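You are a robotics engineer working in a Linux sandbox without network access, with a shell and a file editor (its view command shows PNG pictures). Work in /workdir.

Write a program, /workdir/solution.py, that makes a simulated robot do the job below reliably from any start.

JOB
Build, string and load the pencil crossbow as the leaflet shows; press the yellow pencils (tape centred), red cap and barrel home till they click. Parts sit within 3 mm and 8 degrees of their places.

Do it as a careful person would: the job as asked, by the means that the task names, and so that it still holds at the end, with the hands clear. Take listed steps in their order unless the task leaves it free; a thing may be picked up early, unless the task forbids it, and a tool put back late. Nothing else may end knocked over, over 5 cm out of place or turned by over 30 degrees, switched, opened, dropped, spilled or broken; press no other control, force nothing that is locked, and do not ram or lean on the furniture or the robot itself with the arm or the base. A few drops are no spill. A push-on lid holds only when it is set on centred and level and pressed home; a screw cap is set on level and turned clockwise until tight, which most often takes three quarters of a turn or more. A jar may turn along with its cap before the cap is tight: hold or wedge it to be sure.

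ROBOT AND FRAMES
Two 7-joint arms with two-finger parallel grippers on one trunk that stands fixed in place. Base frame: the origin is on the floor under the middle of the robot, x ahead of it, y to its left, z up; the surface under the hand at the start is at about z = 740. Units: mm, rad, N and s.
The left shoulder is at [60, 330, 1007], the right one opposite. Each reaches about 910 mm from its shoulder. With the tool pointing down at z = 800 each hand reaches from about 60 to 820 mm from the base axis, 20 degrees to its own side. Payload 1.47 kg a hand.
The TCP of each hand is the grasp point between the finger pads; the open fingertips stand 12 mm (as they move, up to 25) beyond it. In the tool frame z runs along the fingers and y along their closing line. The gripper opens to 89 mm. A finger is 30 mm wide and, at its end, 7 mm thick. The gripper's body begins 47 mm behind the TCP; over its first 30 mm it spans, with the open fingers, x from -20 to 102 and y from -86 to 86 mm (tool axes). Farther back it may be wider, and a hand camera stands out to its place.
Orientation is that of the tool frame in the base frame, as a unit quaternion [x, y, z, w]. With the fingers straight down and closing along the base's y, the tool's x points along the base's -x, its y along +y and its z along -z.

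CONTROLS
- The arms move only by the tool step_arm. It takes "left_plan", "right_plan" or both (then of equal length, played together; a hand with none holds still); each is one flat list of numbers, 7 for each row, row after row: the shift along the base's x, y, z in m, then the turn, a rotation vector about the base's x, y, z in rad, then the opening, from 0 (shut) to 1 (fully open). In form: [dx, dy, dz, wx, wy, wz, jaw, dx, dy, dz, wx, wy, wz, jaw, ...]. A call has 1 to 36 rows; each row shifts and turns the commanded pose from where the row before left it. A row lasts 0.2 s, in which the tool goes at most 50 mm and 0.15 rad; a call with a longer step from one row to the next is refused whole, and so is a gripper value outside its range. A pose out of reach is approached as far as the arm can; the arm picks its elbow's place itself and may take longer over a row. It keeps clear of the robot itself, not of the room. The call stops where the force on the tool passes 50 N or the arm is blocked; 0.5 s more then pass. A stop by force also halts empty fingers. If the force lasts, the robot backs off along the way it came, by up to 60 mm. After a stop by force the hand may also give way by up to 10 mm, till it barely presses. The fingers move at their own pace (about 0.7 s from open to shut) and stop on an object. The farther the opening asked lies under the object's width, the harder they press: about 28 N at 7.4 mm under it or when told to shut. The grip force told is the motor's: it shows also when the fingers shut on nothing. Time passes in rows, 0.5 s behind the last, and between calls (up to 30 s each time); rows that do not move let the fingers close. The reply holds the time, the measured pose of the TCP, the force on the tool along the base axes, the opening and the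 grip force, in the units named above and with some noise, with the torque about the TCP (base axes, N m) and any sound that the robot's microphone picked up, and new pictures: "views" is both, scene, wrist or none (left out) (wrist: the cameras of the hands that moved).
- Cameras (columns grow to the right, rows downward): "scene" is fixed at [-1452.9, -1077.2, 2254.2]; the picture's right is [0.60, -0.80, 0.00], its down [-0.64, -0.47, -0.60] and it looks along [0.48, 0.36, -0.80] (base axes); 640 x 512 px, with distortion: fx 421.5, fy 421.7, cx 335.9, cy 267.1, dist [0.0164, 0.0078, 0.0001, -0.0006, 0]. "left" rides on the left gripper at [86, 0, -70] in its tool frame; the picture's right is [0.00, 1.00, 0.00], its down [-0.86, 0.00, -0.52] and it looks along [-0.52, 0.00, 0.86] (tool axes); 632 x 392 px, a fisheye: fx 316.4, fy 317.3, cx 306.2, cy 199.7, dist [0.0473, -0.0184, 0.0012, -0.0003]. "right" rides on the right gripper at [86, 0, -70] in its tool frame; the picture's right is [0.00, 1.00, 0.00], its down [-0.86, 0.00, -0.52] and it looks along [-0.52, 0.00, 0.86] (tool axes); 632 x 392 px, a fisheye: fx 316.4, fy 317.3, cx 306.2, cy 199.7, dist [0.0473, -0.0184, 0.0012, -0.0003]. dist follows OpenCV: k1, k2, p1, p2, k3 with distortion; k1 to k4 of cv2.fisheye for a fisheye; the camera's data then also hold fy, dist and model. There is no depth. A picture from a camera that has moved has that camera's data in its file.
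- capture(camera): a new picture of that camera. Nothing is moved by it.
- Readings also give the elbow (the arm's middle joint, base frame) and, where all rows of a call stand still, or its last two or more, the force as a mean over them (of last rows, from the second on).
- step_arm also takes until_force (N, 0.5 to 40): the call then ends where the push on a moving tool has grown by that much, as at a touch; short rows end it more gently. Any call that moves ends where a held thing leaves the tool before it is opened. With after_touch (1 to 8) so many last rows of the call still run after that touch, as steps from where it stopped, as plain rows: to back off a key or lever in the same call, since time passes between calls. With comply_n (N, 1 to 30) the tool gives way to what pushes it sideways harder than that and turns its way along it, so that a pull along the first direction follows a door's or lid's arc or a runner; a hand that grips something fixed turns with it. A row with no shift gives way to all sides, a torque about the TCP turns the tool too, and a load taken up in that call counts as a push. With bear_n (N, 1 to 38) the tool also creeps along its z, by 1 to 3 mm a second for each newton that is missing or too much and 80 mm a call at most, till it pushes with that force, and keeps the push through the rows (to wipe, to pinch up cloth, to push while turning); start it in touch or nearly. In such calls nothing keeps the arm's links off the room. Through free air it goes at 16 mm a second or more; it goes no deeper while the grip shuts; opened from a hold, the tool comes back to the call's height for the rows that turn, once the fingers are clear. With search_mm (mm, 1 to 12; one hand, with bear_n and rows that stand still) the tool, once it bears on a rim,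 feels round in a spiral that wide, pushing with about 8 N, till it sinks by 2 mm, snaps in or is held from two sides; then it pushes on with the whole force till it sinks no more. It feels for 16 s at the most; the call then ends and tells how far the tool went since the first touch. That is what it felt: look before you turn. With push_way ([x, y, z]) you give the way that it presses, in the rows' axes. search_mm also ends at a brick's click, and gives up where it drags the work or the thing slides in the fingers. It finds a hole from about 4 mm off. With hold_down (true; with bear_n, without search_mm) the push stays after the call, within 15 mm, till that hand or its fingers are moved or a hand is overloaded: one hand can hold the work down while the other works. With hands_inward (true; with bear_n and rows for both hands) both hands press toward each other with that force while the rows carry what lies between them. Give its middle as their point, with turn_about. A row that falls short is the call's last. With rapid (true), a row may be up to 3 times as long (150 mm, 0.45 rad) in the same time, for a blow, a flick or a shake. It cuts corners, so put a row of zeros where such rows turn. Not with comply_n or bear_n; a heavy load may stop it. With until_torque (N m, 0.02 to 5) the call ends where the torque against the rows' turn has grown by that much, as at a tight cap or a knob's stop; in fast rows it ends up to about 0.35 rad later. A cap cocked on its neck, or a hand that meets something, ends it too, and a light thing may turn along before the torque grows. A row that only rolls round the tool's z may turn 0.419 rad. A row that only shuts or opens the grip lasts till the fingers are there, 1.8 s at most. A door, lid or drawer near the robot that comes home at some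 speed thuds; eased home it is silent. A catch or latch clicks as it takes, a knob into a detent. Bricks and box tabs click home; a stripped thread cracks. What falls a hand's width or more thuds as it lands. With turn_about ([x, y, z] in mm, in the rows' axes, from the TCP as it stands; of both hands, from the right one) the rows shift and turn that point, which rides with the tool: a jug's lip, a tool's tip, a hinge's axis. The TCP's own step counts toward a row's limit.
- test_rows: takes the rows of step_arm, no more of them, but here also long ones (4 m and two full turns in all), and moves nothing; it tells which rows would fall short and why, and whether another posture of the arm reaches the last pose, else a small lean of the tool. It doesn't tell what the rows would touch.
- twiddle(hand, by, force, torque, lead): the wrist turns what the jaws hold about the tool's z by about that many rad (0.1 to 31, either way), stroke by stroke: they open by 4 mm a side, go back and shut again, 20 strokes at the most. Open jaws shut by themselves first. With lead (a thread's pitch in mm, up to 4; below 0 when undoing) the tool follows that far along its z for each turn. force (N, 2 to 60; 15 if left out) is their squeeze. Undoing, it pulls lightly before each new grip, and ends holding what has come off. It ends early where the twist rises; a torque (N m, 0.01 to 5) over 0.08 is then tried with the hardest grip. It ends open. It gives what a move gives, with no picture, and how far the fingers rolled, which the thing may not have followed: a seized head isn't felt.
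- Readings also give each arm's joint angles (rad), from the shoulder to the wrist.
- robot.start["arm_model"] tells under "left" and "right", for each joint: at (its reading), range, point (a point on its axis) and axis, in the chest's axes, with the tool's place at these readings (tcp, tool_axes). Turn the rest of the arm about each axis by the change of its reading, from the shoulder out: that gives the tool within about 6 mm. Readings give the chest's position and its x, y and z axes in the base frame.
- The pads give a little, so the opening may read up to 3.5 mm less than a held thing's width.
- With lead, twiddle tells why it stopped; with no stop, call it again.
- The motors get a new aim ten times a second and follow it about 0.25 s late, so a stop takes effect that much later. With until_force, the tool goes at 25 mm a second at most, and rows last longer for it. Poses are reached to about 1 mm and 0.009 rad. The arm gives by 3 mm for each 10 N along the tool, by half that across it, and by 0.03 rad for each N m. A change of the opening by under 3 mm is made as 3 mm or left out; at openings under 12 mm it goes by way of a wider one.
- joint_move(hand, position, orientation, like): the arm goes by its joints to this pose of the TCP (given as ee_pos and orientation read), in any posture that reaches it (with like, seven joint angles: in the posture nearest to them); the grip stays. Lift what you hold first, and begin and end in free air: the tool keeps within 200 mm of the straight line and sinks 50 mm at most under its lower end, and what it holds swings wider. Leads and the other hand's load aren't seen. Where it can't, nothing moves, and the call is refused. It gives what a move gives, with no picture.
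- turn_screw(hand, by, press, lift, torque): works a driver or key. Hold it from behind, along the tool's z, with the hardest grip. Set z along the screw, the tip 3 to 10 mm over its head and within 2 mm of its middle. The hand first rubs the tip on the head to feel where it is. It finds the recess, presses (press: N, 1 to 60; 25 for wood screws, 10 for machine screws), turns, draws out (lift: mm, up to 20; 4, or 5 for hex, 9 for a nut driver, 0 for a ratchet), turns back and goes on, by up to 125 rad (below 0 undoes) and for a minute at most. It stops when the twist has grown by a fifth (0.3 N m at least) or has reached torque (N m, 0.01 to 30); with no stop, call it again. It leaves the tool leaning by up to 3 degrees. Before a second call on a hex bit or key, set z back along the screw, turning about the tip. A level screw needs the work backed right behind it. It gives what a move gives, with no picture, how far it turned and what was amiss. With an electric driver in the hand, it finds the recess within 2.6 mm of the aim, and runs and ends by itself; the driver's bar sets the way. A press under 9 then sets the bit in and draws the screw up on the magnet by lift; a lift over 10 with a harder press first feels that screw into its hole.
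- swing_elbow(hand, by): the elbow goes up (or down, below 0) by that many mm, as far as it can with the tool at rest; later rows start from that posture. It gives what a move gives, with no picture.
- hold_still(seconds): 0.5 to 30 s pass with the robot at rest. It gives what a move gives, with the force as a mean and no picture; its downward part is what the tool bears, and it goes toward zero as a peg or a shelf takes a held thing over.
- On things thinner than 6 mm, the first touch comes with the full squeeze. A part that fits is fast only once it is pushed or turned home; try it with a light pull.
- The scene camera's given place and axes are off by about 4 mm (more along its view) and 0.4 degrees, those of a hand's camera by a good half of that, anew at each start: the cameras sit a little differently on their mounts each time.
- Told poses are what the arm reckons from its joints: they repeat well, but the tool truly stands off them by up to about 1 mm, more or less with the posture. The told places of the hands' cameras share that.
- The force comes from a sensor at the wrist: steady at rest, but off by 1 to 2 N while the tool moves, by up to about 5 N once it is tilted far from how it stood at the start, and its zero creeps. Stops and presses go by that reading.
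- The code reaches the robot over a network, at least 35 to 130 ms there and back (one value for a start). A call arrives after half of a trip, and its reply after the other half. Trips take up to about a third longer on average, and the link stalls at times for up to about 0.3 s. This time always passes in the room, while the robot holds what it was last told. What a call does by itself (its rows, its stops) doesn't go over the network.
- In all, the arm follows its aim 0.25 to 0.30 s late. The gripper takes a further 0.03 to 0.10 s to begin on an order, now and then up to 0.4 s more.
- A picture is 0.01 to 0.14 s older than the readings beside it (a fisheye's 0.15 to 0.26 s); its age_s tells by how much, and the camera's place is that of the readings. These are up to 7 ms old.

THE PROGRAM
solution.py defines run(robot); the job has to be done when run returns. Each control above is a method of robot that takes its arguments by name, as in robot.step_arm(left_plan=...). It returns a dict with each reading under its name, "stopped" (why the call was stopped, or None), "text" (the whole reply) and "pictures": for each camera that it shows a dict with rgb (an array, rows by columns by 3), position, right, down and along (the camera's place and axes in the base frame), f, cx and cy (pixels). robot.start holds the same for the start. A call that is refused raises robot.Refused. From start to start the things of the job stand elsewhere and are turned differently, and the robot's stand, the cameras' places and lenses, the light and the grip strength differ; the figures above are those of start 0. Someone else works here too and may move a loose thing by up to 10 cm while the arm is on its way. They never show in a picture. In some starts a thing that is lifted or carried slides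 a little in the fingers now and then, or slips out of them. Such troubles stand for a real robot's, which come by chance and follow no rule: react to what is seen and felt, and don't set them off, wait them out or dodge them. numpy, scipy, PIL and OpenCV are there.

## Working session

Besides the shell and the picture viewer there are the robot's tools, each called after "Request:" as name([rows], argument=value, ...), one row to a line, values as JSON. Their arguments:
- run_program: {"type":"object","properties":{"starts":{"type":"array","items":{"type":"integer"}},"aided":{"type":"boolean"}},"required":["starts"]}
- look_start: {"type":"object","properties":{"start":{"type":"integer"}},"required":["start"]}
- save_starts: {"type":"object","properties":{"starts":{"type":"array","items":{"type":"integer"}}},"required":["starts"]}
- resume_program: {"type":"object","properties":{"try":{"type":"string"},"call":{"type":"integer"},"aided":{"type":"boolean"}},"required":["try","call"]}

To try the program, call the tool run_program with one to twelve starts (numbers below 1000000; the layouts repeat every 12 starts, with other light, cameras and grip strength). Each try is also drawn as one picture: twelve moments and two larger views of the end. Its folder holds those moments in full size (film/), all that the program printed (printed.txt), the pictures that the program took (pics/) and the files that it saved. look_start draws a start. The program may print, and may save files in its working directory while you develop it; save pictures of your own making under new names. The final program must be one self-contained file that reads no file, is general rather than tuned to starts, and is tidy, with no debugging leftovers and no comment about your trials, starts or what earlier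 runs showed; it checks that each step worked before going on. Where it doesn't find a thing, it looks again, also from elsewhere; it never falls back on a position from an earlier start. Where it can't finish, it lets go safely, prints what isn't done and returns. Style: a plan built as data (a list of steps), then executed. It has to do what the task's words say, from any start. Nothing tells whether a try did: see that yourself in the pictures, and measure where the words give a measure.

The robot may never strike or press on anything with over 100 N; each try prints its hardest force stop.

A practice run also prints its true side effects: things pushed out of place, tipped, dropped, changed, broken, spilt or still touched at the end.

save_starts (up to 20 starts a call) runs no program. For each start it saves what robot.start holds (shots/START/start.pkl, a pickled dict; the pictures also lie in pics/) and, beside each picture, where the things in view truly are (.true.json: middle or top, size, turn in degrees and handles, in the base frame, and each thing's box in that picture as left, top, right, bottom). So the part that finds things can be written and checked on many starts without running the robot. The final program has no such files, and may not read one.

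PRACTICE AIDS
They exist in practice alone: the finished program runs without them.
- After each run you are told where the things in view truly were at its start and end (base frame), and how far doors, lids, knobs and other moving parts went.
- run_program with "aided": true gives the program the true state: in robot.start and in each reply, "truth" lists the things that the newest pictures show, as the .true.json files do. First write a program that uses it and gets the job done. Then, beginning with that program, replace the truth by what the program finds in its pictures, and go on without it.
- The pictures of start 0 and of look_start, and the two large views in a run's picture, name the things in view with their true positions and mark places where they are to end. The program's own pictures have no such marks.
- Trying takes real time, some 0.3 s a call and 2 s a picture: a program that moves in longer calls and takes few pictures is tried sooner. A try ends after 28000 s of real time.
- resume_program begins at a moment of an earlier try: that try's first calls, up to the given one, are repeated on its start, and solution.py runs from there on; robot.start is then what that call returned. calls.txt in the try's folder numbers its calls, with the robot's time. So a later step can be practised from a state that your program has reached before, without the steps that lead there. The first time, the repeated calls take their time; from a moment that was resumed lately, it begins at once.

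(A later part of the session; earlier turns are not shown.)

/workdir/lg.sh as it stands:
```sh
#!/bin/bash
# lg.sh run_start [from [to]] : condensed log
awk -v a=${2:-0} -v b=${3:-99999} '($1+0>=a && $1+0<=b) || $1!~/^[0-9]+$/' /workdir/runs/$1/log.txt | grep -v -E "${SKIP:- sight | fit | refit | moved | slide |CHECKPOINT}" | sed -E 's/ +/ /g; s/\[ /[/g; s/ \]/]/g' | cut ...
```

Request:
run_program(starts=[156,157,158,159,160,161,162,163,164,165,166,167], aided=false)

```text
start 156: the program ran to its end; ended at 1953 s after 1420 calls; force stops 0; side effects: none; picture: runs/032_start156/film.png
truly, at the start (base frame, mm): crossbow jig middle [391.0, 184.0, 774.0], turned -94.0 degrees; stock pencil middle [384.0, 457.0, 765.0], turned 2.0 degrees; stock pencil middle [385.0, 417.0, 765.0], turned 2.0 degrees; cross saddle middle [350.0, -267.0, 750.0], turned -61.0 degrees; wound band middle [530.0, 202.0, 746.0], turned -32.0 degrees; wound band middle [405.0, -88.0, 755.0], turned -90.0 degrees; banded clothes peg middle [334.0, -55.0, 763.0], turned 116.0 degrees; string tip middle [333.0, 24.0, 751.0], turned 16.0 degrees; string tip middle [350.0, -7.0, 763.0], turned 101.0 degrees; eraser-tipped dart middle [320.0, 375.0, 766.0], turned -178.0 degrees; taped pencil middle [382.0, 537.0, 765.0], turned -88.0 degrees; taped pencil middle [383.0, 497.0, 765.0], turned -88.0 degrees; cross cap middle [551.0, -160.0, 754.0], turned 111.0 degrees; short barrel middle [446.0, 378.0, 765.0], turned 2.0 degrees; clip board middle [400.0, -103.0, 750.0], turned -90.0 degrees; bowstring middle [327.0, 5.0, 753.0]
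truly, at the end (base frame, mm): crossbow jig middle [392.0, 183.0, 774.0], turned -94.0 degrees; stock pencil middle [389.0, 202.0, 804.0], turned -93.0 degrees; stock pencil middle [397.0, 201.0, 804.0], turned -93.0 degrees; cross saddle middle [389.0, 139.0, 798.0], turned -4.0 degrees; wound band middle [336.0, 142.0, 796.0], turned 86.0 degrees; wound band middle [443.0, 135.0, 796.0], turned -94.0 degrees; banded clothes peg middle [398.0, 287.0, 811.0], turned -93.0 degrees; string tip middle [311.0, 144.0, 804.0], turned -94.0 degrees; string tip middle [467.0, 133.0, 804.0], turned 86.0 degrees; eraser-tipped dart middle [385.0, 81.0, 814.0], turned -94.0 degrees; taped pencil middle [389.0, 143.0, 797.0], turned -94.0 degrees; taped pencil middle [389.0, 134.0, 797.0], turned -94.0 degrees; cross cap middle [388.0, 120.0, 810.0], turned -94.0 degrees; short barrel middle [386.0, 90.0, 815.0], turned -94.0 degrees; pencil board middle [374.0, 456.0, 753.0], turned -88.0 degrees; bowstring middle [389.0, 138.0, 816.0]
424 FAILURE the cap does not go down into its seat lay
508 FAILURE what belongs under the cap has moved lay
The crossbow is built, strung and loaded.
calls 1420 cpu 311

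start 157: the program ran to its end; ended at 1540 s after 1155 calls; force stops 0; side effects: none; picture: runs/032_start157/film.png
truly, at the start (base frame, mm): crossbow jig middle [515.0, 84.0, 774.0], turned -91.0 degrees; stock pencil middle [516.0, 369.0, 765.0], turned 16.0 degrees; stock pencil middle [527.0, 331.0, 765.0], turned 16.0 degrees; cross saddle middle [354.0, -292.0, 759.0], turned 41.0 degrees; wound band middle [644.0, 39.0, 746.0], turned 162.0 degrees; wound band middle [505.0, -188.0, 755.0], turned -90.0 degrees; banded clothes peg middle [432.0, -175.0, 763.0], turned 34.0 degrees; string tip middle [565.0, -117.0, 764.0], turned -109.0 degrees; string tip middle [591.0, -126.0, 763.0], turned 82.0 degrees; eraser-tipped dart middle [474.0, 275.0, 766.0], turned -164.0 degrees; taped pencil middle [495.0, 447.0, 765.0], turned -74.0 degrees; taped pencil middle [506.0, 408.0, 765.0], turned -74.0 degrees; cross cap middle [374.0, -365.0, 748.0], turned -178.0 degrees; short barrel middle [596.0, 308.0, 765.0], turned 16.0 degrees; clip board middle [500.0, -203.0, 750.0], turned -90.0 degrees; bowstring middle [573.0, -111.0, 759.0]
truly, at the end (base frame, mm): crossbow jig middle [514.0, 83.0, 774.0], turned -92.0 degrees; stock pencil middle [510.0, 102.0, 804.0], turned -92.0 degrees; stock pencil middle [518.0, 101.0, 804.0], turned -92.0 degrees; cross saddle middle [512.0, 39.0, 798.0], turned 88.0 degrees; wound band middle [460.0, 40.0, 796.0], turned -91.0 degrees; wound band middle [566.0, 37.0, 796.0], turned -91.0 degrees; banded clothes peg middle [517.0, 187.0, 811.0], turned -92.0 degrees; string tip middle [434.0, 41.0, 804.0], turned -92.0 degrees; string tip middle [591.0, 36.0, 804.0], turned 88.0 degrees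; eraser-tipped dart middle [511.0, -19.0, 814.0], turned -93.0 degrees; taped pencil middle [513.0, 43.0, 797.0], turned -92.0 degrees; taped pencil middle [513.0, 34.0, 797.0], turned -92.0 degrees; cross cap middle [512.0, 20.0, 810.0], turned -92.0 degrees; short barrel middle [511.0, -10.0, 815.0], turned -92.0 degrees; pencil board middle [507.0, 367.0, 753.0], turned -74.0 degrees
The crossbow is built, strung and loaded.
calls 1155 cpu 257

start 158: the program ran to its end; ended at 1868 s after 1421 calls; force stops 0; side effects: none; picture: runs/032_start158/film.png
truly, at the start (base frame, mm): crossbow jig middle [472.0, 41.0, 774.0], turned -93.0 degrees; stock pencil middle [484.0, 309.0, 765.0], turned 7.0 degrees; stock pencil middle [489.0, 270.0, 765.0], turned 7.0 degrees; cross saddle middle [613.0, -85.0, 750.0], turned -12.0 degrees; wound band middle [307.0, -100.0, 746.0], turned -178.0 degrees; wound band middle [455.0, -238.0, 755.0], turned -90.0 degrees; banded clothes peg middle [505.0, -317.0, 758.0], turned -27.0 degrees; string tip middle [658.0, -323.0, 750.0], turned 111.0 degrees; string tip middle [646.0, -377.0, 748.0], turned 127.0 degrees; eraser-tipped dart middle [429.0, 221.0, 766.0], turned -173.0 degrees; taped pencil middle [474.0, 389.0, 765.0], turned -83.0 degrees; taped pencil middle [479.0, 349.0, 765.0], turned -83.0 degrees; cross cap middle [339.0, -424.0, 748.0], turned -28.0 degrees; short barrel middle [554.0, 237.0, 765.0], turned 7.0 degrees; crossbow leaflet middle [783.0, 38.0, 873.0], turned -96.0 degrees; clip board middle [450.0, -253.0, 750.0], turned -90.0 degrees
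truly, at the end (base frame, mm): crossbow jig middle [469.0, 39.0, 774.0], turned -94.0 degrees; stock pencil middle [466.0, 57.0, 804.0], turned -94.0 degrees; stock pencil middle [474.0, 57.0, 804.0], turned -94.0 degrees; wound band middle [412.0, -2.0, 796.0], turned -94.0 degrees; wound band middle [520.0, -9.0, 796.0], turned -93.0 degrees; banded clothes peg middle [476.0, 143.0, 811.0], turned -94.0 degrees; string tip middle [388.0, 0.0, 804.0], turned -94.0 degrees; string tip middle [545.0, -11.0, 804.0], turned 86.0 degrees; eraser-tipped dart middle [462.0, -63.0, 814.0], turned -93.0 degrees; taped pencil middle [466.0, -2.0, 797.0], turned -94.0 degrees; taped pencil middle [466.0, -10.0, 797.0], turned -94.0 degrees; cross cap middle [465.0, -24.0, 810.0], turned -94.0 degrees; short barrel middle [463.0, -54.0, 815.0], turned -94.0 degrees; pencil board middle [474.0, 308.0, 753.0], turned -83.0 degrees; clip board middle [450.0, -253.0, 750.0], turned -90.0 degrees
350 FAILURE the green does not sit in the fingers as it should lay>sight_load
442 FAILURE the cap slipped out of the fingers lay>carry_over>travel><genexpr>>glide><genexpr>>follow>check_load
544 FAILURE the cap does not go down into its seat lay
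The crossbow is built, strung and loaded.
calls 1421 cpu 314

start 159: the program ran to its end; ended at 1800 s after 1276 calls; force stops 0; side effects: none; picture: runs/032_start159/film.png
truly, at the start (base frame, mm): crossbow jig middle [531.0, 130.0, 774.0], turned -76.0 degrees; stock pencil middle [494.0, 421.0, 765.0], turned 2.0 degrees; stock pencil middle [495.0, 381.0, 765.0], turned 2.0 degrees; cross saddle middle [690.0, -257.0, 750.0], turned 95.0 degrees; wound band middle [610.0, -324.0, 746.0], turned 137.0 degrees; wound band middle [498.0, -127.0, 755.0], turned -92.0 degrees; banded clothes peg middle [350.0, -219.0, 763.0], turned -49.0 degrees; string tip middle [523.0, -112.0, 763.0], turned 56.0 degrees; string tip middle [587.0, -170.0, 757.0], turned 18.0 degrees; eraser-tipped dart middle [430.0, 339.0, 766.0], turned -178.0 degrees; taped pencil middle [491.0, 501.0, 765.0], turned -88.0 degrees; taped pencil middle [492.0, 461.0, 765.0], turned -88.0 degrees; cross cap middle [577.0, -67.0, 757.0], turned -91.0 degrees; short barrel middle [556.0, 342.0, 765.0], turned 2.0 degrees; pencil board middle [484.0, 420.0, 753.0], turned -88.0 degrees; clip board middle [493.0, -142.0, 750.0], turned -92.0 degrees
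truly, at the end (base frame, mm): crossbow jig middle [529.0, 128.0, 774.0], turned -77.0 degrees; stock pencil middle [520.0, 144.0, 804.0], turned -77.0 degrees; stock pencil middle [528.0, 146.0, 804.0], turned -77.0 degrees; cross saddle middle [538.0, 84.0, 798.0], turned 103.0 degrees; wound band middle [591.0, 96.0, 796.0], turned 104.0 degrees; wound band middle [487.0, 72.0, 796.0], turned -77.0 degrees; banded clothes peg middle [505.0, 229.0, 811.0], turned -77.0 degrees; string tip middle [615.0, 101.0, 804.0], turned 103.0 degrees; string tip middle [462.0, 66.0, 804.0], turned -77.0 degrees; eraser-tipped dart middle [551.0, 28.0, 814.0], turned -77.0 degrees; taped pencil middle [538.0, 88.0, 797.0], turned -77.0 degrees; taped pencil middle [539.0, 80.0, 797.0], turned -77.0 degrees; cross cap middle [542.0, 65.0, 810.0], turned -77.0 degrees; short barrel middle [549.0, 36.0, 815.0], turned -77.0 degrees; pencil board middle [484.0, 420.0, 753.0], turned -88.0 degrees
107 FAILURE the saddle slipped out of the fingers lay>fetch>pick>check_load
670 FAILURE the peg is not where it was thread_on>mount>fetch>pick>last_look
712 FAILURE the peg slipped out of the fingers thread_on>mount>carry_over>travel><genexpr>>glide><genexpr>>follow>check_load
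The crossbow is built, strung and loaded.
calls 1276 cpu 377

start 160: the program ran to its end; ended at 1666 s after 1214 calls; force stops 0; side effects: none; picture: runs/032_start160/film.png
truly, at the start (base frame, mm): crossbow jig middle [445.0, 134.0, 774.0], turned -95.0 degrees; stock pencil middle [437.0, 396.0, 765.0], turned 3.0 degrees; stock pencil middle [439.0, 356.0, 765.0], turned 3.0 degrees; cross saddle middle [430.0, -296.0, 758.0], turned -127.0 degrees; wound band middle [307.0, 218.0, 746.0], turned 77.0 degrees; wound band middle [438.0, -167.0, 755.0], turned -89.0 degrees; banded clothes peg middle [336.0, -249.0, 763.0], turned 1.0 degrees; string tip middle [552.0, 13.0, 751.0], turned -65.0 degrees; string tip middle [406.0, -11.0, 751.0], turned -111.0 degrees; eraser-tipped dart middle [374.0, 313.0, 766.0], turned -177.0 degrees; taped pencil middle [433.0, 476.0, 765.0], turned -87.0 degrees; taped pencil middle [435.0, 436.0, 765.0], turned -87.0 degrees; cross cap middle [736.0, -222.0, 748.0], turned 124.0 degrees; short barrel middle [501.0, 318.0, 765.0], turned 3.0 degrees; clip board middle [433.0, -182.0, 750.0], turned -89.0 degrees; bowstring middle [479.0, -15.0, 743.0]
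truly, at the end (base frame, mm): crossbow jig middle [446.0, 133.0, 774.0], turned -95.0 degrees; stock pencil middle [443.0, 152.0, 804.0], turned -95.0 degrees; stock pencil middle [451.0, 151.0, 804.0], turned -95.0 degrees; cross saddle middle [441.0, 89.0, 798.0], turned -95.0 degrees; wound band middle [388.0, 93.0, 796.0], turned 85.0 degrees; wound band middle [496.0, 84.0, 796.0], turned -95.0 degrees; banded clothes peg middle [453.0, 237.0, 811.0], turned -95.0 degrees; string tip middle [520.0, 82.0, 804.0], turned 85.0 degrees; string tip middle [363.0, 95.0, 804.0], turned -95.0 degrees; eraser-tipped dart middle [436.0, 31.0, 814.0], turned -94.0 degrees; taped pencil middle [442.0, 93.0, 797.0], turned -95.0 degrees; taped pencil middle [441.0, 85.0, 797.0], turned -95.0 degrees; cross cap middle [440.0, 70.0, 810.0], turned -95.0 degrees; short barrel middle [437.0, 40.0, 815.0], turned -95.0 degrees; pencil board middle [427.0, 395.0, 753.0], turned -87.0 degrees
The crossbow is built, strung and loaded.
calls 1214 cpu 249

start 161: the program ran to its end; ended at 1706 s after 1289 calls; force stops 0; side effects: none; picture: runs/032_start161/film.png
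truly, at the start (base frame, mm): crossbow jig middle [622.0, 65.0, 774.0], turned -89.0 degrees; stock pencil middle [633.0, 360.0, 765.0], turned 10.0 degrees; stock pencil middle [640.0, 321.0, 765.0], turned 10.0 degrees; cross saddle middle [781.0, -32.0, 750.0], turned 25.0 degrees; wound band middle [528.0, -211.0, 755.0], turned -11.0 degrees; wound band middle [581.0, -189.0, 755.0], turned -94.0 degrees; banded clothes peg middle [634.0, -353.0, 750.0], turned -180.0 degrees; string tip middle [626.0, -81.0, 751.0], turned -23.0 degrees; string tip middle [552.0, -74.0, 753.0], turned -10.0 degrees; eraser-tipped dart middle [581.0, 270.0, 766.0], turned -170.0 degrees; taped pencil middle [618.0, 439.0, 765.0], turned -80.0 degrees; taped pencil middle [626.0, 400.0, 765.0], turned -80.0 degrees; cross cap middle [677.0, -189.0, 757.0], turned 40.0 degrees; short barrel middle [706.0, 291.0, 765.0], turned 10.0 degrees; clip board middle [575.0, -204.0, 750.0], turned -94.0 degrees; bowstring middle [589.0, -61.0, 760.0]
truly, at the end (base frame, mm): crossbow jig middle [622.0, 65.0, 774.0], turned -89.0 degrees; stock pencil middle [618.0, 82.0, 804.0], turned -89.0 degrees; stock pencil middle [626.0, 83.0, 804.0], turned -89.0 degrees; cross saddle middle [623.0, 20.0, 798.0], turned 91.0 degrees; wound band middle [677.0, 21.0, 796.0], turned 91.0 degrees; wound band middle [569.0, 18.0, 796.0], turned -89.0 degrees; banded clothes peg middle [621.0, 168.0, 811.0], turned -89.0 degrees; string tip middle [702.0, 21.0, 804.0], turned 91.0 degrees; string tip middle [544.0, 18.0, 804.0], turned -89.0 degrees; eraser-tipped dart middle [625.0, -39.0, 814.0], turned -89.0 degrees; taped pencil middle [623.0, 24.0, 797.0], turned -89.0 degrees; taped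 pencil middle [623.0, 15.0, 797.0], turned -89.0 degrees; cross cap middle [624.0, 1.0, 810.0], turned -89.0 degrees; short barrel middle [624.0, -29.0, 815.0], turned -89.0 degrees
158 FAILURE the saddle does not go down into its seat lay
The crossbow is built, strung and loaded.
calls 1289 cpu 273

start 162: the program ran to its end; ended at 1887 s after 1323 calls; force stops 0; side effects: none; picture: runs/032_start162/film.png
truly, at the start (base frame, mm): crossbow jig middle [482.0, 93.0, 774.0], turned -91.0 degrees; stock pencil middle [485.0, 366.0, 765.0], turned 7.0 degrees; stock pencil middle [490.0, 327.0, 765.0], turned 7.0 degrees; cross saddle middle [431.0, -72.0, 755.0], turned -92.0 degrees; wound band middle [357.0, 76.0, 746.0], turned 101.0 degrees; wound band middle [436.0, -179.0, 755.0], turned -93.0 degrees; banded clothes peg middle [517.0, -216.0, 763.0], turned 68.0 degrees; string tip middle [369.0, -90.0, 766.0], turned 132.0 degrees; string tip middle [355.0, -235.0, 763.0], turned 129.0 degrees; eraser-tipped dart middle [430.0, 279.0, 766.0], turned -173.0 degrees; taped pencil middle [475.0, 446.0, 765.0], turned -83.0 degrees; taped pencil middle [480.0, 406.0, 765.0], turned -83.0 degrees; cross cap middle [677.0, -305.0, 748.0], turned -110.0 degrees; short barrel middle [555.0, 294.0, 765.0], turned 7.0 degrees; bowstring middle [362.0, -162.0, 775.0]; clip board middle [431.0, -193.0, 750.0], turned -93.0 degrees
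truly, at the end (base frame, mm): crossbow jig middle [480.0, 91.0, 774.0], turned -92.0 degrees; stock pencil middle [477.0, 109.0, 804.0], turned -92.0 degrees; stock pencil middle [485.0, 109.0, 804.0], turned -92.0 degrees; wound band middle [425.0, 48.0, 796.0], turned 87.0 degrees; wound band middle [532.0, 44.0, 796.0], turned -92.0 degrees; banded clothes peg middle [484.0, 195.0, 811.0], turned -93.0 degrees; string tip middle [400.0, 50.0, 804.0], turned -92.0 degrees; string tip middle [557.0, 43.0, 804.0], turned 88.0 degrees; eraser-tipped dart middle [475.0, -11.0, 814.0], turned -92.0 degrees; taped pencil middle [478.0, 50.0, 797.0], turned -92.0 degrees; taped pencil middle [478.0, 42.0, 797.0], turned -92.0 degrees; cross cap middle [477.0, 27.0, 810.0], turned -92.0 degrees; short barrel middle [476.0, -3.0, 815.0], turned -92.0 degrees; pencil board middle [475.0, 365.0, 753.0], turned -83.0 degrees
161 FAILURE the saddle does not go down into its seat lay
The crossbow is built, strung and loaded.
calls 1323 cpu 280

start 163: the program ran to its end; ended at 2357 s after 1447 calls; force stops 0; side effects: xb tip0 on the floor; xb tip1 on the floor; picture: runs/032_start163/film.png
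truly, at the start (base frame, mm): crossbow jig middle [444.0, 185.0, 774.0], turned -85.0 degrees; stock pencil middle [449.0, 474.0, 765.0], turned -6.0 degrees; stock pencil middle [445.0, 434.0, 765.0], turned -6.0 degrees; cross saddle middle [506.0, -165.0, 759.0], turned -63.0 degrees; wound band middle [266.0, 1.0, 746.0], turned -93.0 degrees; wound band middle [429.0, -76.0, 755.0], turned -92.0 degrees; banded clothes peg middle [364.0, -260.0, 754.0], turned -32.0 degrees; string tip middle [562.0, 81.0, 752.0], turned 5.0 degrees; string tip middle [547.0, 51.0, 748.0], turned -37.0 degrees; eraser-tipped dart middle [374.0, 402.0, 766.0], turned 174.0 degrees; taped pencil middle [459.0, 553.0, 765.0], turned -96.0 degrees; taped pencil middle [454.0, 514.0, 765.0], turned -96.0 degrees; cross cap middle [607.0, 248.0, 748.0], turned -153.0 degrees; short barrel middle [500.0, 387.0, 765.0], turned -6.0 degrees; clip board middle [424.0, -91.0, 750.0], turned -92.0 degrees; bowstring middle [564.0, 94.0, 751.0]
truly, at the end (base frame, mm): crossbow jig middle [441.0, 182.0, 774.0], turned -87.0 degrees; stock pencil middle [436.0, 200.0, 804.0], turned -88.0 degrees; stock pencil middle [445.0, 200.0, 804.0], turned -88.0 degrees; cross saddle middle [443.0, 137.0, 798.0], turned 3.0 degrees; wound band middle [391.0, 134.0, 796.0], turned -87.0 degrees; wound band middle [499.0, 140.0, 796.0], turned -86.0 degrees; banded clothes peg middle [437.0, 286.0, 811.0], turned -87.0 degrees; string tip middle [386.0, -261.0, 11.0], turned 114.0 degrees; string tip middle [435.0, -251.0, 11.0], turned -162.0 degrees; eraser-tipped dart middle [374.0, 402.0, 766.0], turned 174.0 degrees; taped pencil middle [443.0, 141.0, 797.0], turned -87.0 degrees; taped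 pencil middle [444.0, 133.0, 797.0], turned -87.0 degrees; cross cap middle [444.0, 118.0, 810.0], turned -87.0 degrees; short barrel middle [500.0, 387.0, 765.0], turned -6.0 degrees; pencil board middle [440.0, 475.0, 753.0], turned -96.0 degrees
747 FAILURE the fingers did not get hold of the tip straighten>take_anyhow>pick
984 FAILURE no tip was found straighten>locate
1125 FAILURE no tip was found straighten>locate
1299 FAILURE no tip was found straighten>locate
1444 FAILURE no tip was found straighten>locate
Stopped because no tip was found. Not done: straighten right tip; lay barrel; press barrel; first_tip right tip; confirm right band; second_tip left tip; confirm left band; check_string left tip; load dart; confirm right tip; confirm peg
calls 1447 cpu 795

start 164: the program ran to its end; ended at 1847 s after 1284 calls; force stops 0; side effects: none; picture: runs/032_start164/film.png
truly, at the start (base frame, mm): crossbow jig middle [394.0, 36.0, 774.0], turned -97.0 degrees; stock pencil middle [394.0, 326.0, 765.0], turned 5.0 degrees; stock pencil middle [397.0, 286.0, 765.0], turned 5.0 degrees; cross saddle middle [403.0, -379.0, 756.0], turned -106.0 degrees; wound band middle [553.0, 83.0, 746.0], turned -82.0 degrees; wound band middle [396.0, -246.0, 755.0], turned -92.0 degrees; banded clothes peg middle [292.0, -184.0, 763.0], turned 158.0 degrees; string tip middle [340.0, -236.0, 767.0], turned -149.0 degrees; string tip middle [313.0, -251.0, 765.0], turned 147.0 degrees; eraser-tipped dart middle [334.0, 240.0, 766.0], turned -175.0 degrees; taped pencil middle [387.0, 405.0, 765.0], turned -85.0 degrees; taped pencil middle [390.0, 366.0, 765.0], turned -85.0 degrees; cross cap middle [504.0, -180.0, 757.0], turned 164.0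 degrees; short barrel middle [460.0, 250.0, 765.0], turned 5.0 degrees; bowstring middle [330.0, -254.0, 758.0]; clip board middle [391.0, -261.0, 750.0], turned -92.0 degrees
truly, at the end (base frame, mm): crossbow jig middle [395.0, 36.0, 774.0], turned -97.0 degrees; stock pencil middle [393.0, 54.0, 804.0], turned -97.0 degrees; stock pencil middle [401.0, 53.0, 804.0], turned -97.0 degrees; wound band middle [336.0, -3.0, 796.0], turned -97.0 degrees; wound band middle [443.0, -15.0, 796.0], turned -97.0 degrees; banded clothes peg middle [407.0, 139.0, 811.0], turned -96.0 degrees; string tip middle [311.0, 0.0, 804.0], turned -97.0 degrees; string tip middle [467.0, -18.0, 804.0], turned 83.0 degrees; eraser-tipped dart middle [383.0, -66.0, 814.0], turned -95.0 degrees; taped pencil middle [390.0, -5.0, 797.0], turned -97.0 degrees; taped pencil middle [389.0, -13.0, 797.0], turned -96.0 degrees; cross cap middle [388.0, -27.0, 810.0], turned -96.0 degrees; short barrel middle [384.0, -57.0, 815.0], turned -96.0 degrees; pencil board middle [384.0, 325.0, 753.0], turned -85.0 degrees; clip board middle [391.0, -262.0, 750.0], turned -92.0 degrees
521 FAILURE the band is not where it was thread_on>mount>fetch>pick>last_look
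The crossbow is built, strung and loaded.
calls 1284 cpu 352

start 165: the program ran to its end; ended at 2659 s after 1819 calls; force stops 0; side effects: none; picture: runs/032_start165/film.png
truly, at the start (base frame, mm): crossbow jig middle [481.0, 129.0, 774.0], turned -83.0 degrees; stock pencil middle [468.0, 427.0, 765.0], turned 8.0 degrees; stock pencil middle [474.0, 387.0, 765.0], turned 8.0 degrees; cross saddle middle [646.0, 34.0, 750.0], turned 79.0 degrees; wound band middle [410.0, -318.0, 746.0], turned -127.0 degrees; wound band middle [455.0, -138.0, 755.0], turned -90.0 degrees; banded clothes peg middle [304.0, 12.0, 754.0], turned -125.0 degrees; string tip middle [651.0, -227.0, 751.0], turned 15.0 degrees; string tip middle [553.0, -239.0, 763.0], turned 61.0 degrees; eraser-tipped dart middle [414.0, 338.0, 766.0], turned -172.0 degrees; taped pencil middle [457.0, 506.0, 765.0], turned -82.0 degrees; taped pencil middle [463.0, 466.0, 765.0], turned -82.0 degrees; cross cap middle [574.0, -293.0, 750.0], turned -56.0 degrees; short barrel middle [539.0, 355.0, 765.0], turned 8.0 degrees; clip board middle [450.0, -153.0, 750.0], turned -90.0 degrees; pencil board middle [459.0, 425.0, 753.0], turned -82.0 degrees
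truly, at the end (base frame, mm): crossbow jig middle [536.0, 183.0, 774.0], turned -92.0 degrees; stock pencil middle [533.0, 201.0, 804.0], turned -92.0 degrees; stock pencil middle [541.0, 201.0, 804.0], turned -92.0 degrees; cross saddle middle [534.0, 138.0, 798.0], turned 88.0 degrees; wound band middle [589.0, 136.0, 796.0], turned -92.0 degrees; wound band middle [483.0, 140.0, 796.0], turned -93.0 degrees; banded clothes peg middle [540.0, 286.0, 811.0], turned -92.0 degrees; string tip middle [456.0, 141.0, 804.0], turned -92.0 degrees; string tip middle [613.0, 135.0, 804.0], turned 88.0 degrees; eraser-tipped dart middle [533.0, 80.0, 814.0], turned -93.0 degrees; taped pencil middle [535.0, 142.0, 797.0], turned -92.0 degrees; taped pencil middle [535.0, 134.0, 797.0], turned -92.0 degrees; cross cap middle [534.0, 119.0, 810.0], turned -92.0 degrees; short barrel middle [533.0, 89.0, 815.0], turned -92.0 degrees; pencil board middle [459.0, 425.0, 753.0], turned -82.0 degrees
78 FAILURE the jig was not made out survey>calibrate
1209 FAILURE the left band had moved out of its place confirm
The crossbow is built, strung and loaded.
calls 1819 cpu 387

start 166: the program ran to its end; ended at 1810 s after 1301 calls; force stops 0; side effects: none; picture: runs/032_start166/film.png
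truly, at the start (base frame, mm): crossbow jig middle [476.0, 135.0, 774.0], turned -88.0 degrees; stock pencil middle [479.0, 429.0, 765.0], turned 12.0 degrees; stock pencil middle [487.0, 390.0, 765.0], turned 12.0 degrees; cross saddle middle [290.0, -185.0, 759.0], turned 113.0 degrees; wound band middle [378.0, -338.0, 746.0], turned 87.0 degrees; wound band middle [434.0, -128.0, 755.0], turned -88.0 degrees; banded clothes peg middle [634.0, -228.0, 754.0], turned 80.0 degrees; string tip middle [588.0, -70.0, 763.0], turned -113.0 degrees; string tip middle [573.0, -159.0, 763.0], turned 171.0 degrees; eraser-tipped dart middle [431.0, 336.0, 766.0], turned -168.0 degrees; taped pencil middle [462.0, 507.0, 765.0], turned -78.0 degrees; taped pencil middle [470.0, 468.0, 765.0], turned -78.0 degrees; cross cap middle [309.0, -261.0, 753.0], turned -157.0 degrees; short barrel middle [555.0, 362.0, 765.0], turned 12.0 degrees; clip board middle [429.0, -144.0, 750.0], turned -88.0 degrees; bowstring middle [555.0, -105.0, 764.0]
truly, at the end (base frame, mm): crossbow jig middle [476.0, 134.0, 774.0], turned -88.0 degrees; stock pencil middle [471.0, 152.0, 804.0], turned -88.0 degrees; stock pencil middle [480.0, 152.0, 804.0], turned -88.0 degrees; cross saddle middle [478.0, 89.0, 798.0], turned -178.0 degrees; wound band middle [532.0, 91.0, 796.0], turned 92.0 degrees; wound band middle [425.0, 86.0, 796.0], turned -88.0 degrees; banded clothes peg middle [472.0, 237.0, 811.0], turned -87.0 degrees; string tip middle [556.0, 92.0, 804.0], turned 92.0 degrees; string tip middle [399.0, 86.0, 804.0], turned -88.0 degrees; eraser-tipped dart middle [480.0, 31.0, 814.0], turned -87.0 degrees; taped pencil middle [478.0, 93.0, 797.0], turned -88.0 degrees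; taped pencil middle [478.0, 85.0, 797.0], turned -88.0 degrees; cross cap middle [479.0, 70.0, 810.0], turned -88.0 degrees; short barrel middle [480.0, 40.0, 815.0], turned -88.0 degrees; pencil board middle [469.0, 427.0, 753.0], turned -78.0 degrees
102 FAILURE the saddle is not where it was lay>fetch>pick>last_look
The crossbow is built, strung and loaded.
calls 1301 cpu 354

start 167: the program ran to its end; ended at 1652 s after 1179 calls; force stops 0; side effects: none; picture: runs/032_start167/film.png
truly, at the start (base frame, mm): crossbow jig middle [415.0, 72.0, 774.0], turned -90.0 degrees; stock pencil middle [406.0, 356.0, 765.0], turned 14.0 degrees; stock pencil middle [416.0, 317.0, 765.0], turned 14.0 degrees; cross saddle middle [565.0, 37.0, 750.0], turned -160.0 degrees; wound band middle [259.0, 42.0, 746.0], turned 103.0 degrees; wound band middle [400.0, -193.0, 755.0], turned -90.0 degrees; banded clothes peg middle [336.0, -309.0, 763.0], turned 174.0 degrees; string tip middle [381.0, -163.0, 763.0], turned 20.0 degrees; string tip middle [395.0, -107.0, 765.0], turned 132.0 degrees; eraser-tipped dart middle [362.0, 262.0, 766.0], turned -166.0 degrees; taped pencil middle [387.0, 433.0, 765.0], turned -76.0 degrees; taped pencil middle [396.0, 395.0, 765.0], turned -76.0 degrees; cross cap middle [653.0, -225.0, 748.0], turned -166.0 degrees; short barrel middle [485.0, 292.0, 765.0], turned 14.0 degrees; clip board middle [395.0, -208.0, 750.0], turned -90.0 degrees; bowstring middle [398.0, -115.0, 760.0]
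truly, at the end (base frame, mm): crossbow jig middle [415.0, 72.0, 774.0], turned -90.0 degrees; stock pencil middle [411.0, 90.0, 804.0], turned -90.0 degrees; stock pencil middle [419.0, 90.0, 804.0], turned -90.0 degrees; wound band middle [363.0, 27.0, 796.0], turned 90.0 degrees; wound band middle [470.0, 27.0, 796.0], turned -90.0 degrees; banded clothes peg middle [415.0, 176.0, 811.0], turned -89.0 degrees; string tip middle [494.0, 28.0, 804.0], turned 90.0 degrees; string tip middle [336.0, 27.0, 804.0], turned -90.0 degrees; eraser-tipped dart middle [416.0, -32.0, 814.0], turned -90.0 degrees; taped pencil middle [415.0, 31.0, 797.0], turned -90.0 degrees; taped pencil middle [415.0, 23.0, 797.0], turned -90.0 degrees; cross cap middle [415.0, 9.0, 810.0], turned -90.0 degrees; short barrel middle [416.0, -22.0, 815.0], turned -90.0 degrees; pencil board middle [397.0, 354.0, 753.0], turned -76.0 degrees; clip board middle [395.0, -208.0, 750.0], turned -90.0 degrees
The crossbow is built, strung and loaded.
calls 1179 cpu 289
```

```bash
cd /workdir; ls runs/032_start163 | grep -v -E "^k_|^cp_" ; ./lg.sh 032_start163 700 1000 | head -90
```

```text
calls.txt
film
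film.png
log.txt
pics
printed.txt
solution.py
 716 verify peg [0.09 1.15 -0.26 0.27 1.31 0.22] [0.65, 0.67] [1.43, 1.45] 
 716 STEP straighten right tip 0 894.5
 727 studied tip [546.62 49.76 748.18] tilt 135.6 yaw -126.7 0.71 
 736 studied tip [562.52 80.18 752.62] tilt 90.3 yaw -174.9 0.75 
 736 choose tip 12520 3181 519 15 right cost 3.84 w 23 open 34.0 drop 0.0 tip [9.9 0. -4.24] lean 1>1 yaw -126>-126 seatcost 0.0
 736 choose tip 12520 4141 289 98 right cost 3.32 w 23 open 30.0 drop 0.0 tip [0. 7. -0.] lean 4>4 yaw -85>-85 seatcost 0.0
 745 last look [0.06 0. -0.09 0.06 -0.01 -0.04] 0.85 0.75
 746 picked [-0.03 0.2 -10.8 0.02 -0.07 0.03] opening 30.0 width 23 force [-0.3 0.3 -0.6]
 747 FAILURE the fingers did not get hold of the tip straighten>take_anyhow>pick
 747 STEP straighten right tip 1 980.9
 761 studied tip [546.62 49.59 748.4] tilt 135.6 yaw -126.9 0.72 
 770 studied tip [562.5 79.61 752.54] tilt 90.2 yaw -177.8 0.77 
 770 choose tip 12520 3169 544 12 right cost 3.97 w 23 open 34.0 drop 0.0 tip [8.84 0. -5.3] lean 0>0 yaw -126>-126 seatcost 0.0
 770 choose tip 12520 4128 172 42 right cost 3.18 w 23 open 30.0 drop 0.0 tip [0. 7. -0.] lean 4>4 yaw 92>92 seatcost 0.0
 778 last look [0.1 0.01 -1.03 -0.01 -0.01 0.02] 0.67 0.77
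 785 picked [0.3 0.54 -1.4 -0.41 -0.25 -0.03] opening 18.8 width 23 force [-1.4 0.6 1.4]
 797 stood None
 805 lowered [-0.11 -0.53 -0.22 0.32 0.01 -0.01] touch
 826 studied tip [397. -50.16 760.65] tilt 89.9 yaw -178.5 0.77 
 835 studied tip [403.15 -92.88 762.95] tilt 0.8 yaw 175.8 0.77 
 835 choose tip 12520 5089 17 17 left cost 2.19 w 23 open 34.0 drop 0.0 tip [0. 5.5 -0.] lean 1>1 yaw -90>-90 seatcost 0.0
 835 choose tip 12688 4633 1 1 right cost 0.01 w 6.2 open 17.2 drop 0.0 tip [-5.45 -0. 13.99] lean 1>1 yaw 104>104 seatcost 0.0
 839 last look [-0.05 -0.32 -0. 0.03 0. 0.03] 0.77 0.77
 846 picked [0.2 0.76 0.27 -0.3 0. -0.] opening 5.5 width 6.2 force [-0.2 0.5 -0.4]
 858 stood None
 861 lowered [0.28 -0.92 23.6 0.1 -0.06 -0.] touch
 866 # 1246.6 {'heard': 'thud, thud, thud'}
 984 FAILURE no tip was found straighten>locate
 984 STEP straighten right tip 2 1507.7
```

```bash
cd /workdir && ./lg.sh 032_start156 365 520 | head -70; echo; ./lg.sh 032_start161 85 200
```

```text
 365 last look [-0.18 -0.06 0.02 0.05 -0.08 -0.15] 0.83 0.66
 366 # 467.3 {'head pan, tilt': [0.19, 1.012]}
 367 # 469.6 {'head pan, tilt': [0.19, 1.012]}
 368 # 470.6 {'head pan, tilt': [0.19, 1.012]}
 369 # 471.6 {'head pan, tilt': [0.19, 1.012]}
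 370 # 472.8 {'head pan, tilt': [0.19, 1.012]}
 371 # 473.9 {'head pan, tilt': [0.19, 1.012]}
 372 # 475.6 {'head pan, tilt': [0.19, 1.012]}
 372 picked [0.31 0.11 0.02 -0.2 0.32 -0.03] opening 34.8 width 34.2 force [-0.5 0.1 -0.7]
 373 # 477.1 {'head pan, tilt': [0.19, 1.012]}
 374 # 478.2 {'head pan, tilt': [0.19, 1.012]}
 376 # 484.0 {'head pan, tilt': [0.19, 1.012]}
 377 # 485.7 {'head pan, tilt': [0.19, 1.012]}
 378 in hand [-0.16 0.13 -0.17 -0.03 0.23 0.01] 0.64 slid [-0.18 0.15 -0.37 -0.04 0.57 0.] 0.62 
 380 # 487.8 {'head pan, tilt': [0.19, 1.012]}
 381 # 488.8 {'head pan, tilt': [0.19, 1.012]}
 382 # 489.9 {'head pan, tilt': [0.19, 1.012]}
 383 # 490.9 {'head pan, tilt': [0.19, 1.012]}
 384 # 492.0 {'head pan, tilt': [0.19, 1.012]}
 385 # 493.2 {'head pan, tilt': [0.19, 1.012]}
 385 lowered [-0.28 0.44 6.72 0.21 0.15 0.17] touch
 386 # 494.1 {'head pan, tilt': [0.19, 1.012]}
 387 # 495.1 {'head pan, tilt': [0.19, 1.012]}
 388 # 496.2 {'head pan, tilt': [0.19, 1.012]}
 389 # 497.2 {'head pan, tilt': [0.19, 1.012]}
 390 # 498.5 {'head pan, tilt': [0.19, 1.012]}
 391 # 499.6 {'head pan, tilt': [0.19, 1.012]}
 392 # 501.7 {'head pan, tilt': [0.19, 1.012]}
 392 lowered [-0.57 0.53 3.62 -0.02 -0.1 0.17] touch
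 393 # 502.6 {'head pan, tilt': [0.19, 1.012]}
 394 # 503.5 {'head pan, tilt': [0.19, 1.012]}
 395 # 504.5 {'head pan, tilt': [0.19, 1.012]}
 396 # 505.6 {'head pan, tilt': [0.19, 1.012]}
 397 # 506.7 {'head pan, tilt': [0.19, 1.012]}
 398 # 507.8 {'head pan, tilt': [0.19, 1.012]}
 399 # 509.0 {'head pan, tilt': [0.19, 1.012]}
 399 lowered [0.15 -0.25 7.72 0.05 -0.01 0.08] touch
 400 # 509.8 {'head pan, tilt': [0.19, 1.012]}
 401 # 510.9 {'head pan, tilt': [0.19, 1.012]}
 402 # 512.0 {'head pan, tilt': [0.19, 1.012]}
 403 # 514.2 {'head pan, tilt': [0.19, 1.012]}
 403 lowered [-0.11 0.5 3.42 -0.04 0.39 -0.4] touch
 404 # 515.1 {'head pan, tilt': [0.19, 1.012]}
 405 # 516.1 {'head pan, tilt': [0.19, 1.012]}
 406 # 517.2 {'head pan, tilt': [0.19, 1.012]}
 407 # 518.3 {'head pan, tilt': [0.19, 1.012]}
 408 # 519.4 {'head pan, tilt': [0.19, 1.012]}
 409 # 520.4 {'head pan, tilt': [0.19, 1.012]}
 410 # 521.5 {'head pan, tilt': [0.19, 1.012]}
 410 lowered [-0.04 -0.22 7.62 -0.18 -0.26 0.08] touch
 411 # 522.4 {'head pan, tilt': [0.19, 1.012]}
 412 # 523.4 {'head pan, tilt': [0.19, 1.012]}
 413 # 524.5 {'head pan, tilt': [0.19, 1.012]}
 414 # 525.5 {'head pan, tilt': [0.19, 1.012]}
 415 # 526.6 {'head pan, tilt': [0.19, 1.012]}
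 416 # 527.7 {'head pan, tilt': [0.19, 1.012]}
 417 # 528.9 {'head pan, tilt': [0.19, 1.012]}
 417 lowered [-0.01 0.12 7.52 0.14 -0.09 0.17] touch
 418 # 529.8 {'head pan, tilt': [0.19, 1.012]}
 419 # 531.0 {'head pan, tilt': [0.19, 1.012]}
 420 # 532.0 {'head pan, tilt': [0.19, 1.012]}
 421 # 533.1 {'head pan, tilt': [0.19, 1.012]}
 422 # 534.1 {'head pan, tilt': [0.19, 1.012]}
 423 # 535.2 {'head pan, tilt': [0.19, 1.012]}
 424 # 536.2 {'head pan, tilt': [0.19, 1.012]}
 424 lowered [0.24 0.25 7.72 -0.03 0.06 -0.08] touch
 424 FAILURE the cap does not go down into its seat lay
 424 STEP lay cap 1 536.2
 425 # 537.9 {'head pan, tilt': [0.19, 1.012]}
 427 # 540.6 {'head pan, tilt': [0.19, 1.012]}

 93 studied saddle [780.43 -32.03 750.09] tilt 0.0 yaw 25.1 0.64 
 93 choose saddle 700 220 9 6 right cost 3.52 w 28 open 39 drop 0.0 tip [0.13 0. 10.23] lean 15>15 yaw -155>-89 seatcost 0.0
 97 last look [0.18 -0.3 0. 0.02 -0.01 0.] 0.74 0.64
 104 picked [0.75 -0.1 0.27 0.17 0.59 0.08] opening 27.9 width 28 force [-0.1 0.4 0.1]
 110 in hand [-0.3 -0.04 -0.08 -0. 0.02 0.01] 0.6 slid [0.59 0.01 -1.89 -0.01 0.38 0.01] 0.65 
 117 lowered [-0.3 -0. 3.29 -0.06 0.22 0.22] touch
 124 lowered [0.21 0.31 3.89 -0.06 0.22 0.22] touch
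 130 lowered [0.2 0.07 4.55 0.04 -0.11 -0.21] touch
 137 lowered [0.85 0.08 3.96 -0.01 -0.03 -0.04] touch
 144 lowered [-0.24 0.19 4.78 0.03 0.13 0.29] touch
 151 lowered [-0.03 -0.25 4.06 -0.18 -0.03 -0.01] touch
 158 lowered [0.48 0.39 4.35 -0.1 -0.11 -0.03] touch
 158 FAILURE the saddle does not go down into its seat lay
 158 STEP lay saddle 1 200.9
 162 # 206.3 {'stopped': 'stopped in row 5 (right hand): the held thing left the tool; the commanded pose is now the measured one'}
 172 studied saddle [519.1 -141.98 758.59] tilt 0.0 yaw -88.2 0.65 
 172 choose saddle 700 1048 40 21 right cost 1.15 w 28 open 39 drop 0.0 tip [0. 0. 7.25] lean 0>0 yaw 92>91 seatcost 0.0
 178 last look [-0.85 0.28 -0. -0.01 -0.01 -0.03] 0.73 0.65
 184 picked [0.08 0.23 -0.26 0.08 0.08 -0.18] opening 27.9 width 28 force [0.2 -0.2 -0.2]
 190 in hand [-0.57 0.03 -0.14 -0. -0.11 -0.01] 0.63 slid [-1.66 0.01 -1.55 -0. -0.43 -0.01] 0.72 
 197 lowered [-0.07 0.23 -0.09 0.41 0.29 0.31] touch
```

```bash
cd /workdir && cat dev.py | head -70; ls runs/032_start163 | grep -E "^k_0[78]" ; SKIP=" sight | refit | moved " ./lg.sh 032_start163 785 870; sed -n '780,872p' runs/032_start163/calls.txt | cut -c1-150
```

```text
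import sys,glob,os,pickle,json,inspect,time
import numpy as np
np.set_printoptions(suppress=True,precision=2,linewidth=170)
for _f in sorted(glob.glob('/workdir/src/*.py')):
    exec(compile(open(_f).read(),_f,'exec'),globals())
from scipy.optimize import least_squares
def ld(f): return np.load(f,allow_pickle=True).item()
def defaults(f): return {k:v.default for k,v in inspect.signature(f).parameters.items()}
def crop(view,P,half,size=400,bodies=(),gain=1.15,label=None,fing=True):
    P=np.array(P,float); C=view.camera(); o=C[:3,3]; z=P-o; D=np.linalg.norm(z); z/=D
    x=-C[:3,0]; x=unit(x-z*(x@z)); y=np.cross(z,x)
    g=(np.arange(size)-(size-1)/2)/(size/2)*half
    u,v=np.meshgrid(g,g); m=view.project(P+u[...,None]*x+v[...,None]*y).astype(np.float32)
    im=cv2.remap(np.ascontiguousarray(view.rgb[:,:,::-1]),m[...,0],m[...,1],cv2.INTER_CUBIC)
    im=np.clip(255*(im/255.)**0.8*gain,0,255).astype(np.uint8)
    others=list(bodies)+([Body(fingers(view.opening),np.eye(4),hand=view.hand)] if fing else [])
    for k,b in enumerate(bodies):
        if b.seen_at(view) is None: continue
        idx,_=visible_edges(view,b,others); d=apply(b.seen_at(view),b.shape.points[idx])-o; d=d*(D/(d@z))[:,None]
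        for p in np.stack([d@x,d@y],-1)/half*(size/2)+(size-1)/2:
            if abs(p).max()<5000: cv2.circle(im,(int(p[0]*4),int(p[1]*4)),4,[(255,255,0),(255,0,255),(0,255,255),(0,255,0)][k%4],-1,cv2.LINE_AA,2)
    if label is not None: cv2.putText(im,str(label),(5,18),0,0.55,(0,0,255),2)
    return im
def sheet(ims,cols,name='/workdir/v/a.png'):
    ims=list(ims)
    while len(ims)%cols: ims=ims+[np.zeros_like(ims[0])]
    cv2.imwrite(name,np.vstack([np.hstack(ims[i:i+cols]) for i in range(0,len(ims),cols)]))
def fitdims(fn,par,free,groups,reaches=(3,2,1.5),spacing=1,screens=(),wprior=0.3):
    """groups: list of (body, views); the body's shape is replaced"""
    par=dict(par)
    for reach in reaches:
        sh=Shape(fn(**par),spacing); obs=[]
        for b,vs in groups:
            b.shape=sh
            for v in vs:
                m=measure(v,b,[b]+list(screens)+list(getattr(b,'screens',[])),reach)
                if m: obs.append((groups.index((b,vs)),v,sh.source[m[0]],m[1],m[2],m[4]*m[5]))
        G=len(groups); N=len(obs)
        def res(x):
            p=dict(par); p.update(zip(free,x[6*G+3*N:])); V=np.vstack(fn(**p)); out=[]
            for i,(gi,v,s,u,n,q) in enumerate(obs):
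                b=groups[gi][0]; T=b.seen_at(v)@nudged(np.eye(4),x[6*gi:6*gi+6]*[1,1,1,.03,.03,.03]*(b.spread is not None))
                a,c=V[s[:,0].astype(int)],V[s[:,1].astype(int)]
                out.append(((v.project(apply(T,a+(c-a)*s[:,2:])+x[6*G+3*i:6*G+3*i+3]*(b.hand is None))-u)*n).sum(1)*np.sqrt(q))
            return np.r_[np.concatenate(out),x[:6*G]*.05,x[6*G:6*G+3*N]*2,wprior*(x[6*G+3*N:]-x0[6*G+3*N:])]
        x0=np.r_[np.zeros(6*G+3*N),[par[k] for k in free]]
        r=least_squares(res,x0,loss='cauchy',f_scale=max(.4,reach/5),max_nfev=10); x=r.x
        for gi,(b,vs) in enumerate(groups): b.T=b.T@nudged(np.eye(4),x[6*gi:6*gi+6]*[1,1,1,.03,.03,.03]*(b.spread is not None))
        par.update(zip(free,x[6*G+3*N:]))
    print(fn.__name__,'med',np.median(np.abs(r.fun)).round(3),{k:round(float(v),2) for k,v in par.items()})
    for b,vs in groups: b.shape=Shape(fn(**par),spacing)
    return par
def loadk(f,mounts=None):
    d=pickle.load(open(f,'rb')); v=View.__new__(View)
    mounts={} if mounts is None else mounts
    if d['hand'] not in mounts:
        m=Mount.__new__(Mount); m.told=d['told']; m.error=d['merr'].copy(); m.wood=d.get('wood',np.array([.03,-.25])); mounts[d['hand']]=m
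    v.mount=mounts[d['hand']]
    for k in ('hand','rgb','focal','middle','dist','reading','error','opening'): setattr(v,k,d[k])
    v.size=np.array(v.rgb.shape[1::-1]); v.maps={}; v.raw=d; v.tag=f[:-4].split('_')[-1]; v.file=f
    return v
def loadrun(d,pat='*'):
    m={}; return [loadk(f,m) for f in sorted(glob.glob(f'/workdir/runs/{d}/k_*_{pat}.pkl'))]
def truth(s):
    th={}
    for f in glob.glob(f'/workdir/shots/{s%12}/pics/*.true.json'):
        for t in json.load(open(f))['things']: th[(t['name'],tuple(t['centre']))]=t
    return list(th.values())
def load008(s):
    vs=loadrun(f'008_start{s}')
k_0702_finishslide.pkl
k_0713_examine.pkl
k_0716_examine.pkl
k_0721_study.pkl
k_0724_study.pkl
k_0727_study.pkl
k_0730_study.pkl
k_0733_study.pkl
k_0736_study.pkl
k_0745_lastlook.pkl
k_0755_study.pkl
k_0758_study.pkl
k_0761_study.pkl
k_0764_study.pkl
k_0767_study.pkl
k_0770_study.pkl
k_0778_lastlook.pkl
k_0794_comb.pkl
k_0797_comb.pkl
k_0811_study.pkl
k_0814_study.pkl
k_0817_study.pkl
k_0820_study.pkl
k_0823_study.pkl
k_0826_study.pkl
k_0829_study.pkl
k_0832_study.pkl
k_0835_study.pkl
k_0839_lastlook.pkl
k_0855_comb.pkl
k_0858_comb.pkl
k_0867_study.pkl
k_0870_study.pkl
k_0873_study.pkl
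k_0878_study.pkl
k_0881_study.pkl
k_0884_study.pkl
k_0892_survey.pkl
k_0895_survey.pkl
k_0899_survey.pkl
 785 picked [0.3 0.54 -1.4 -0.41 -0.25 -0.03] opening 18.8 width 23 force [-1.4 0.6 1.4]
 797 fit tip [460.24 -43.7 764.76] tilt 162 [0.4 0.35 1.13] True
 797 stood None
 805 lowered [-0.11 -0.53 -0.22 0.32 0.01 -0.01] touch
 817 fit tip [396.75 -50.23 760.16] tilt 90 [0.71 0.55 2.05] True
 826 fit tip [397. -50.16 760.65] tilt 90 [0.77 0.62 2.16] True
 826 studied tip [397. -50.16 760.65] tilt 89.9 yaw -178.5 0.77 
 835 fit tip [403.15 -92.88 762.95] tilt 1 [0.77 0.54 2.1] True
 835 fit tip [396.61 -35.35 760.35] tilt 90 [0.71 0.65 2.09] True
 835 studied tip [403.15 -92.88 762.95] tilt 0.8 yaw 175.8 0.77 
 835 choose tip 12520 5089 17 17 left cost 2.19 w 23 open 34.0 drop 0.0 tip [0. 5.5 -0.] lean 1>1 yaw -90>-90 seatcost 0.0
 835 choose tip 12688 4633 1 1 right cost 0.01 w 6.2 open 17.2 drop 0.0 tip [-5.45 -0. 13.99] lean 1>1 yaw 104>104 seatcost 0.0
 839 last look [-0.05 -0.32 -0. 0.03 0. 0.03] 0.77 0.77
 846 picked [0.2 0.76 0.27 -0.3 0. -0.] opening 5.5 width 6.2 force [-0.2 0.5 -0.4]
 858 fit tip [381.93 -90.9 790.92] tilt 154 [0.41 0.38 0.96] False
 858 stood None
 861 lowered [0.28 -0.92 23.6 0.1 -0.06 -0.] touch
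 866 # 1246.6 {'heard': 'thud, thud, thud'}
780 1051.6 s step_arm
781 1052.7 s step_arm
782 1053.7 s step_arm
783 1054.7 s step_arm
784 1055.7 s step_arm
785 1057.0 s step_arm
786 1058.5 s step_arm
787 1059.5 s step_arm
788 1059.6 s test_rows
789 1066.8 s step_arm
790 1069.8 s step_arm
791 1074.6 s step_arm
792 1074.7 s test_rows
793 1076.9 s step_arm
794 1077.0 s capture
795 1077.1 s test_rows
796 1080.3 s step_arm
797 1080.4 s capture
798 1092.6 s test_rows
799 1097.6 s step_arm
800 1100.6 s step_arm
801 1101.6 s step_arm
802 1102.6 s step_arm
803 1103.6 s step_arm
804 1104.6 s step_arm
805 1107.2 s step_arm
806 1108.4 s step_arm
807 1109.6 s step_arm
808 1109.7 s test_rows
809 1111.1 s step_arm
810 1112.7 s step_arm
811 1112.8 s capture
812 1113.0 s test_rows
813 1114.8 s step_arm
814 1114.9 s capture
815 1115.0 s test_rows
816 1116.6 s step_arm
817 1116.7 s capture
818 1134.3 s test_rows
819 1135.9 s step_arm
820 1136.0 s capture
821 1136.1 s test_rows
822 1137.9 s step_arm
823 1138.0 s capture
824 1138.1 s test_rows
825 1139.7 s step_arm
826 1139.8 s capture
827 1156.6 s test_rows
828 1158.0 s step_arm
829 1158.0 s capture
830 1158.2 s test_rows
831 1160.0 s step_arm
832 1160.0 s capture
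833 1160.2 s test_rows
834 1161.8 s step_arm
835 1161.8 s capture
836 1188.3 s step_arm
837 1188.4 s test_rows
838 1189.8 s step_arm
839 1189.9 s capture
840 1191.8 s step_arm
841 1194.0 s step_arm
842 1195.0 s step_arm
843 1196.0 s step_arm
844 1197.0 s step_arm
845 1198.0 s step_arm
846 1199.2 s step_arm
847 1200.6 s step_arm
848 1201.6 s step_arm
849 1201.7 s test_rows
850 1207.3 s step_arm
851 1210.3 s step_arm
852 1215.1 s step_arm
853 1215.2 s test_rows
854 1217.4 s step_arm
855 1217.5 s capture
856 1217.6 s test_rows
857 1220.8 s step_arm
858 1220.9 s capture
859 1233.8 s test_rows
860 1238.8 s step_arm
861 1240.9 s step_arm
862 1242.1 s step_arm
863 1243.3 s step_arm
864 1243.4 s test_rows
865 1245.0 s step_arm
866 1246.6 s step_arm
867 1246.7 s capture
868 1246.8 s test_rows
869 1248.7 s step_arm
870 1248.7 s capture
871 1248.8 s test_rows
872 1250.5 s step_arm
```

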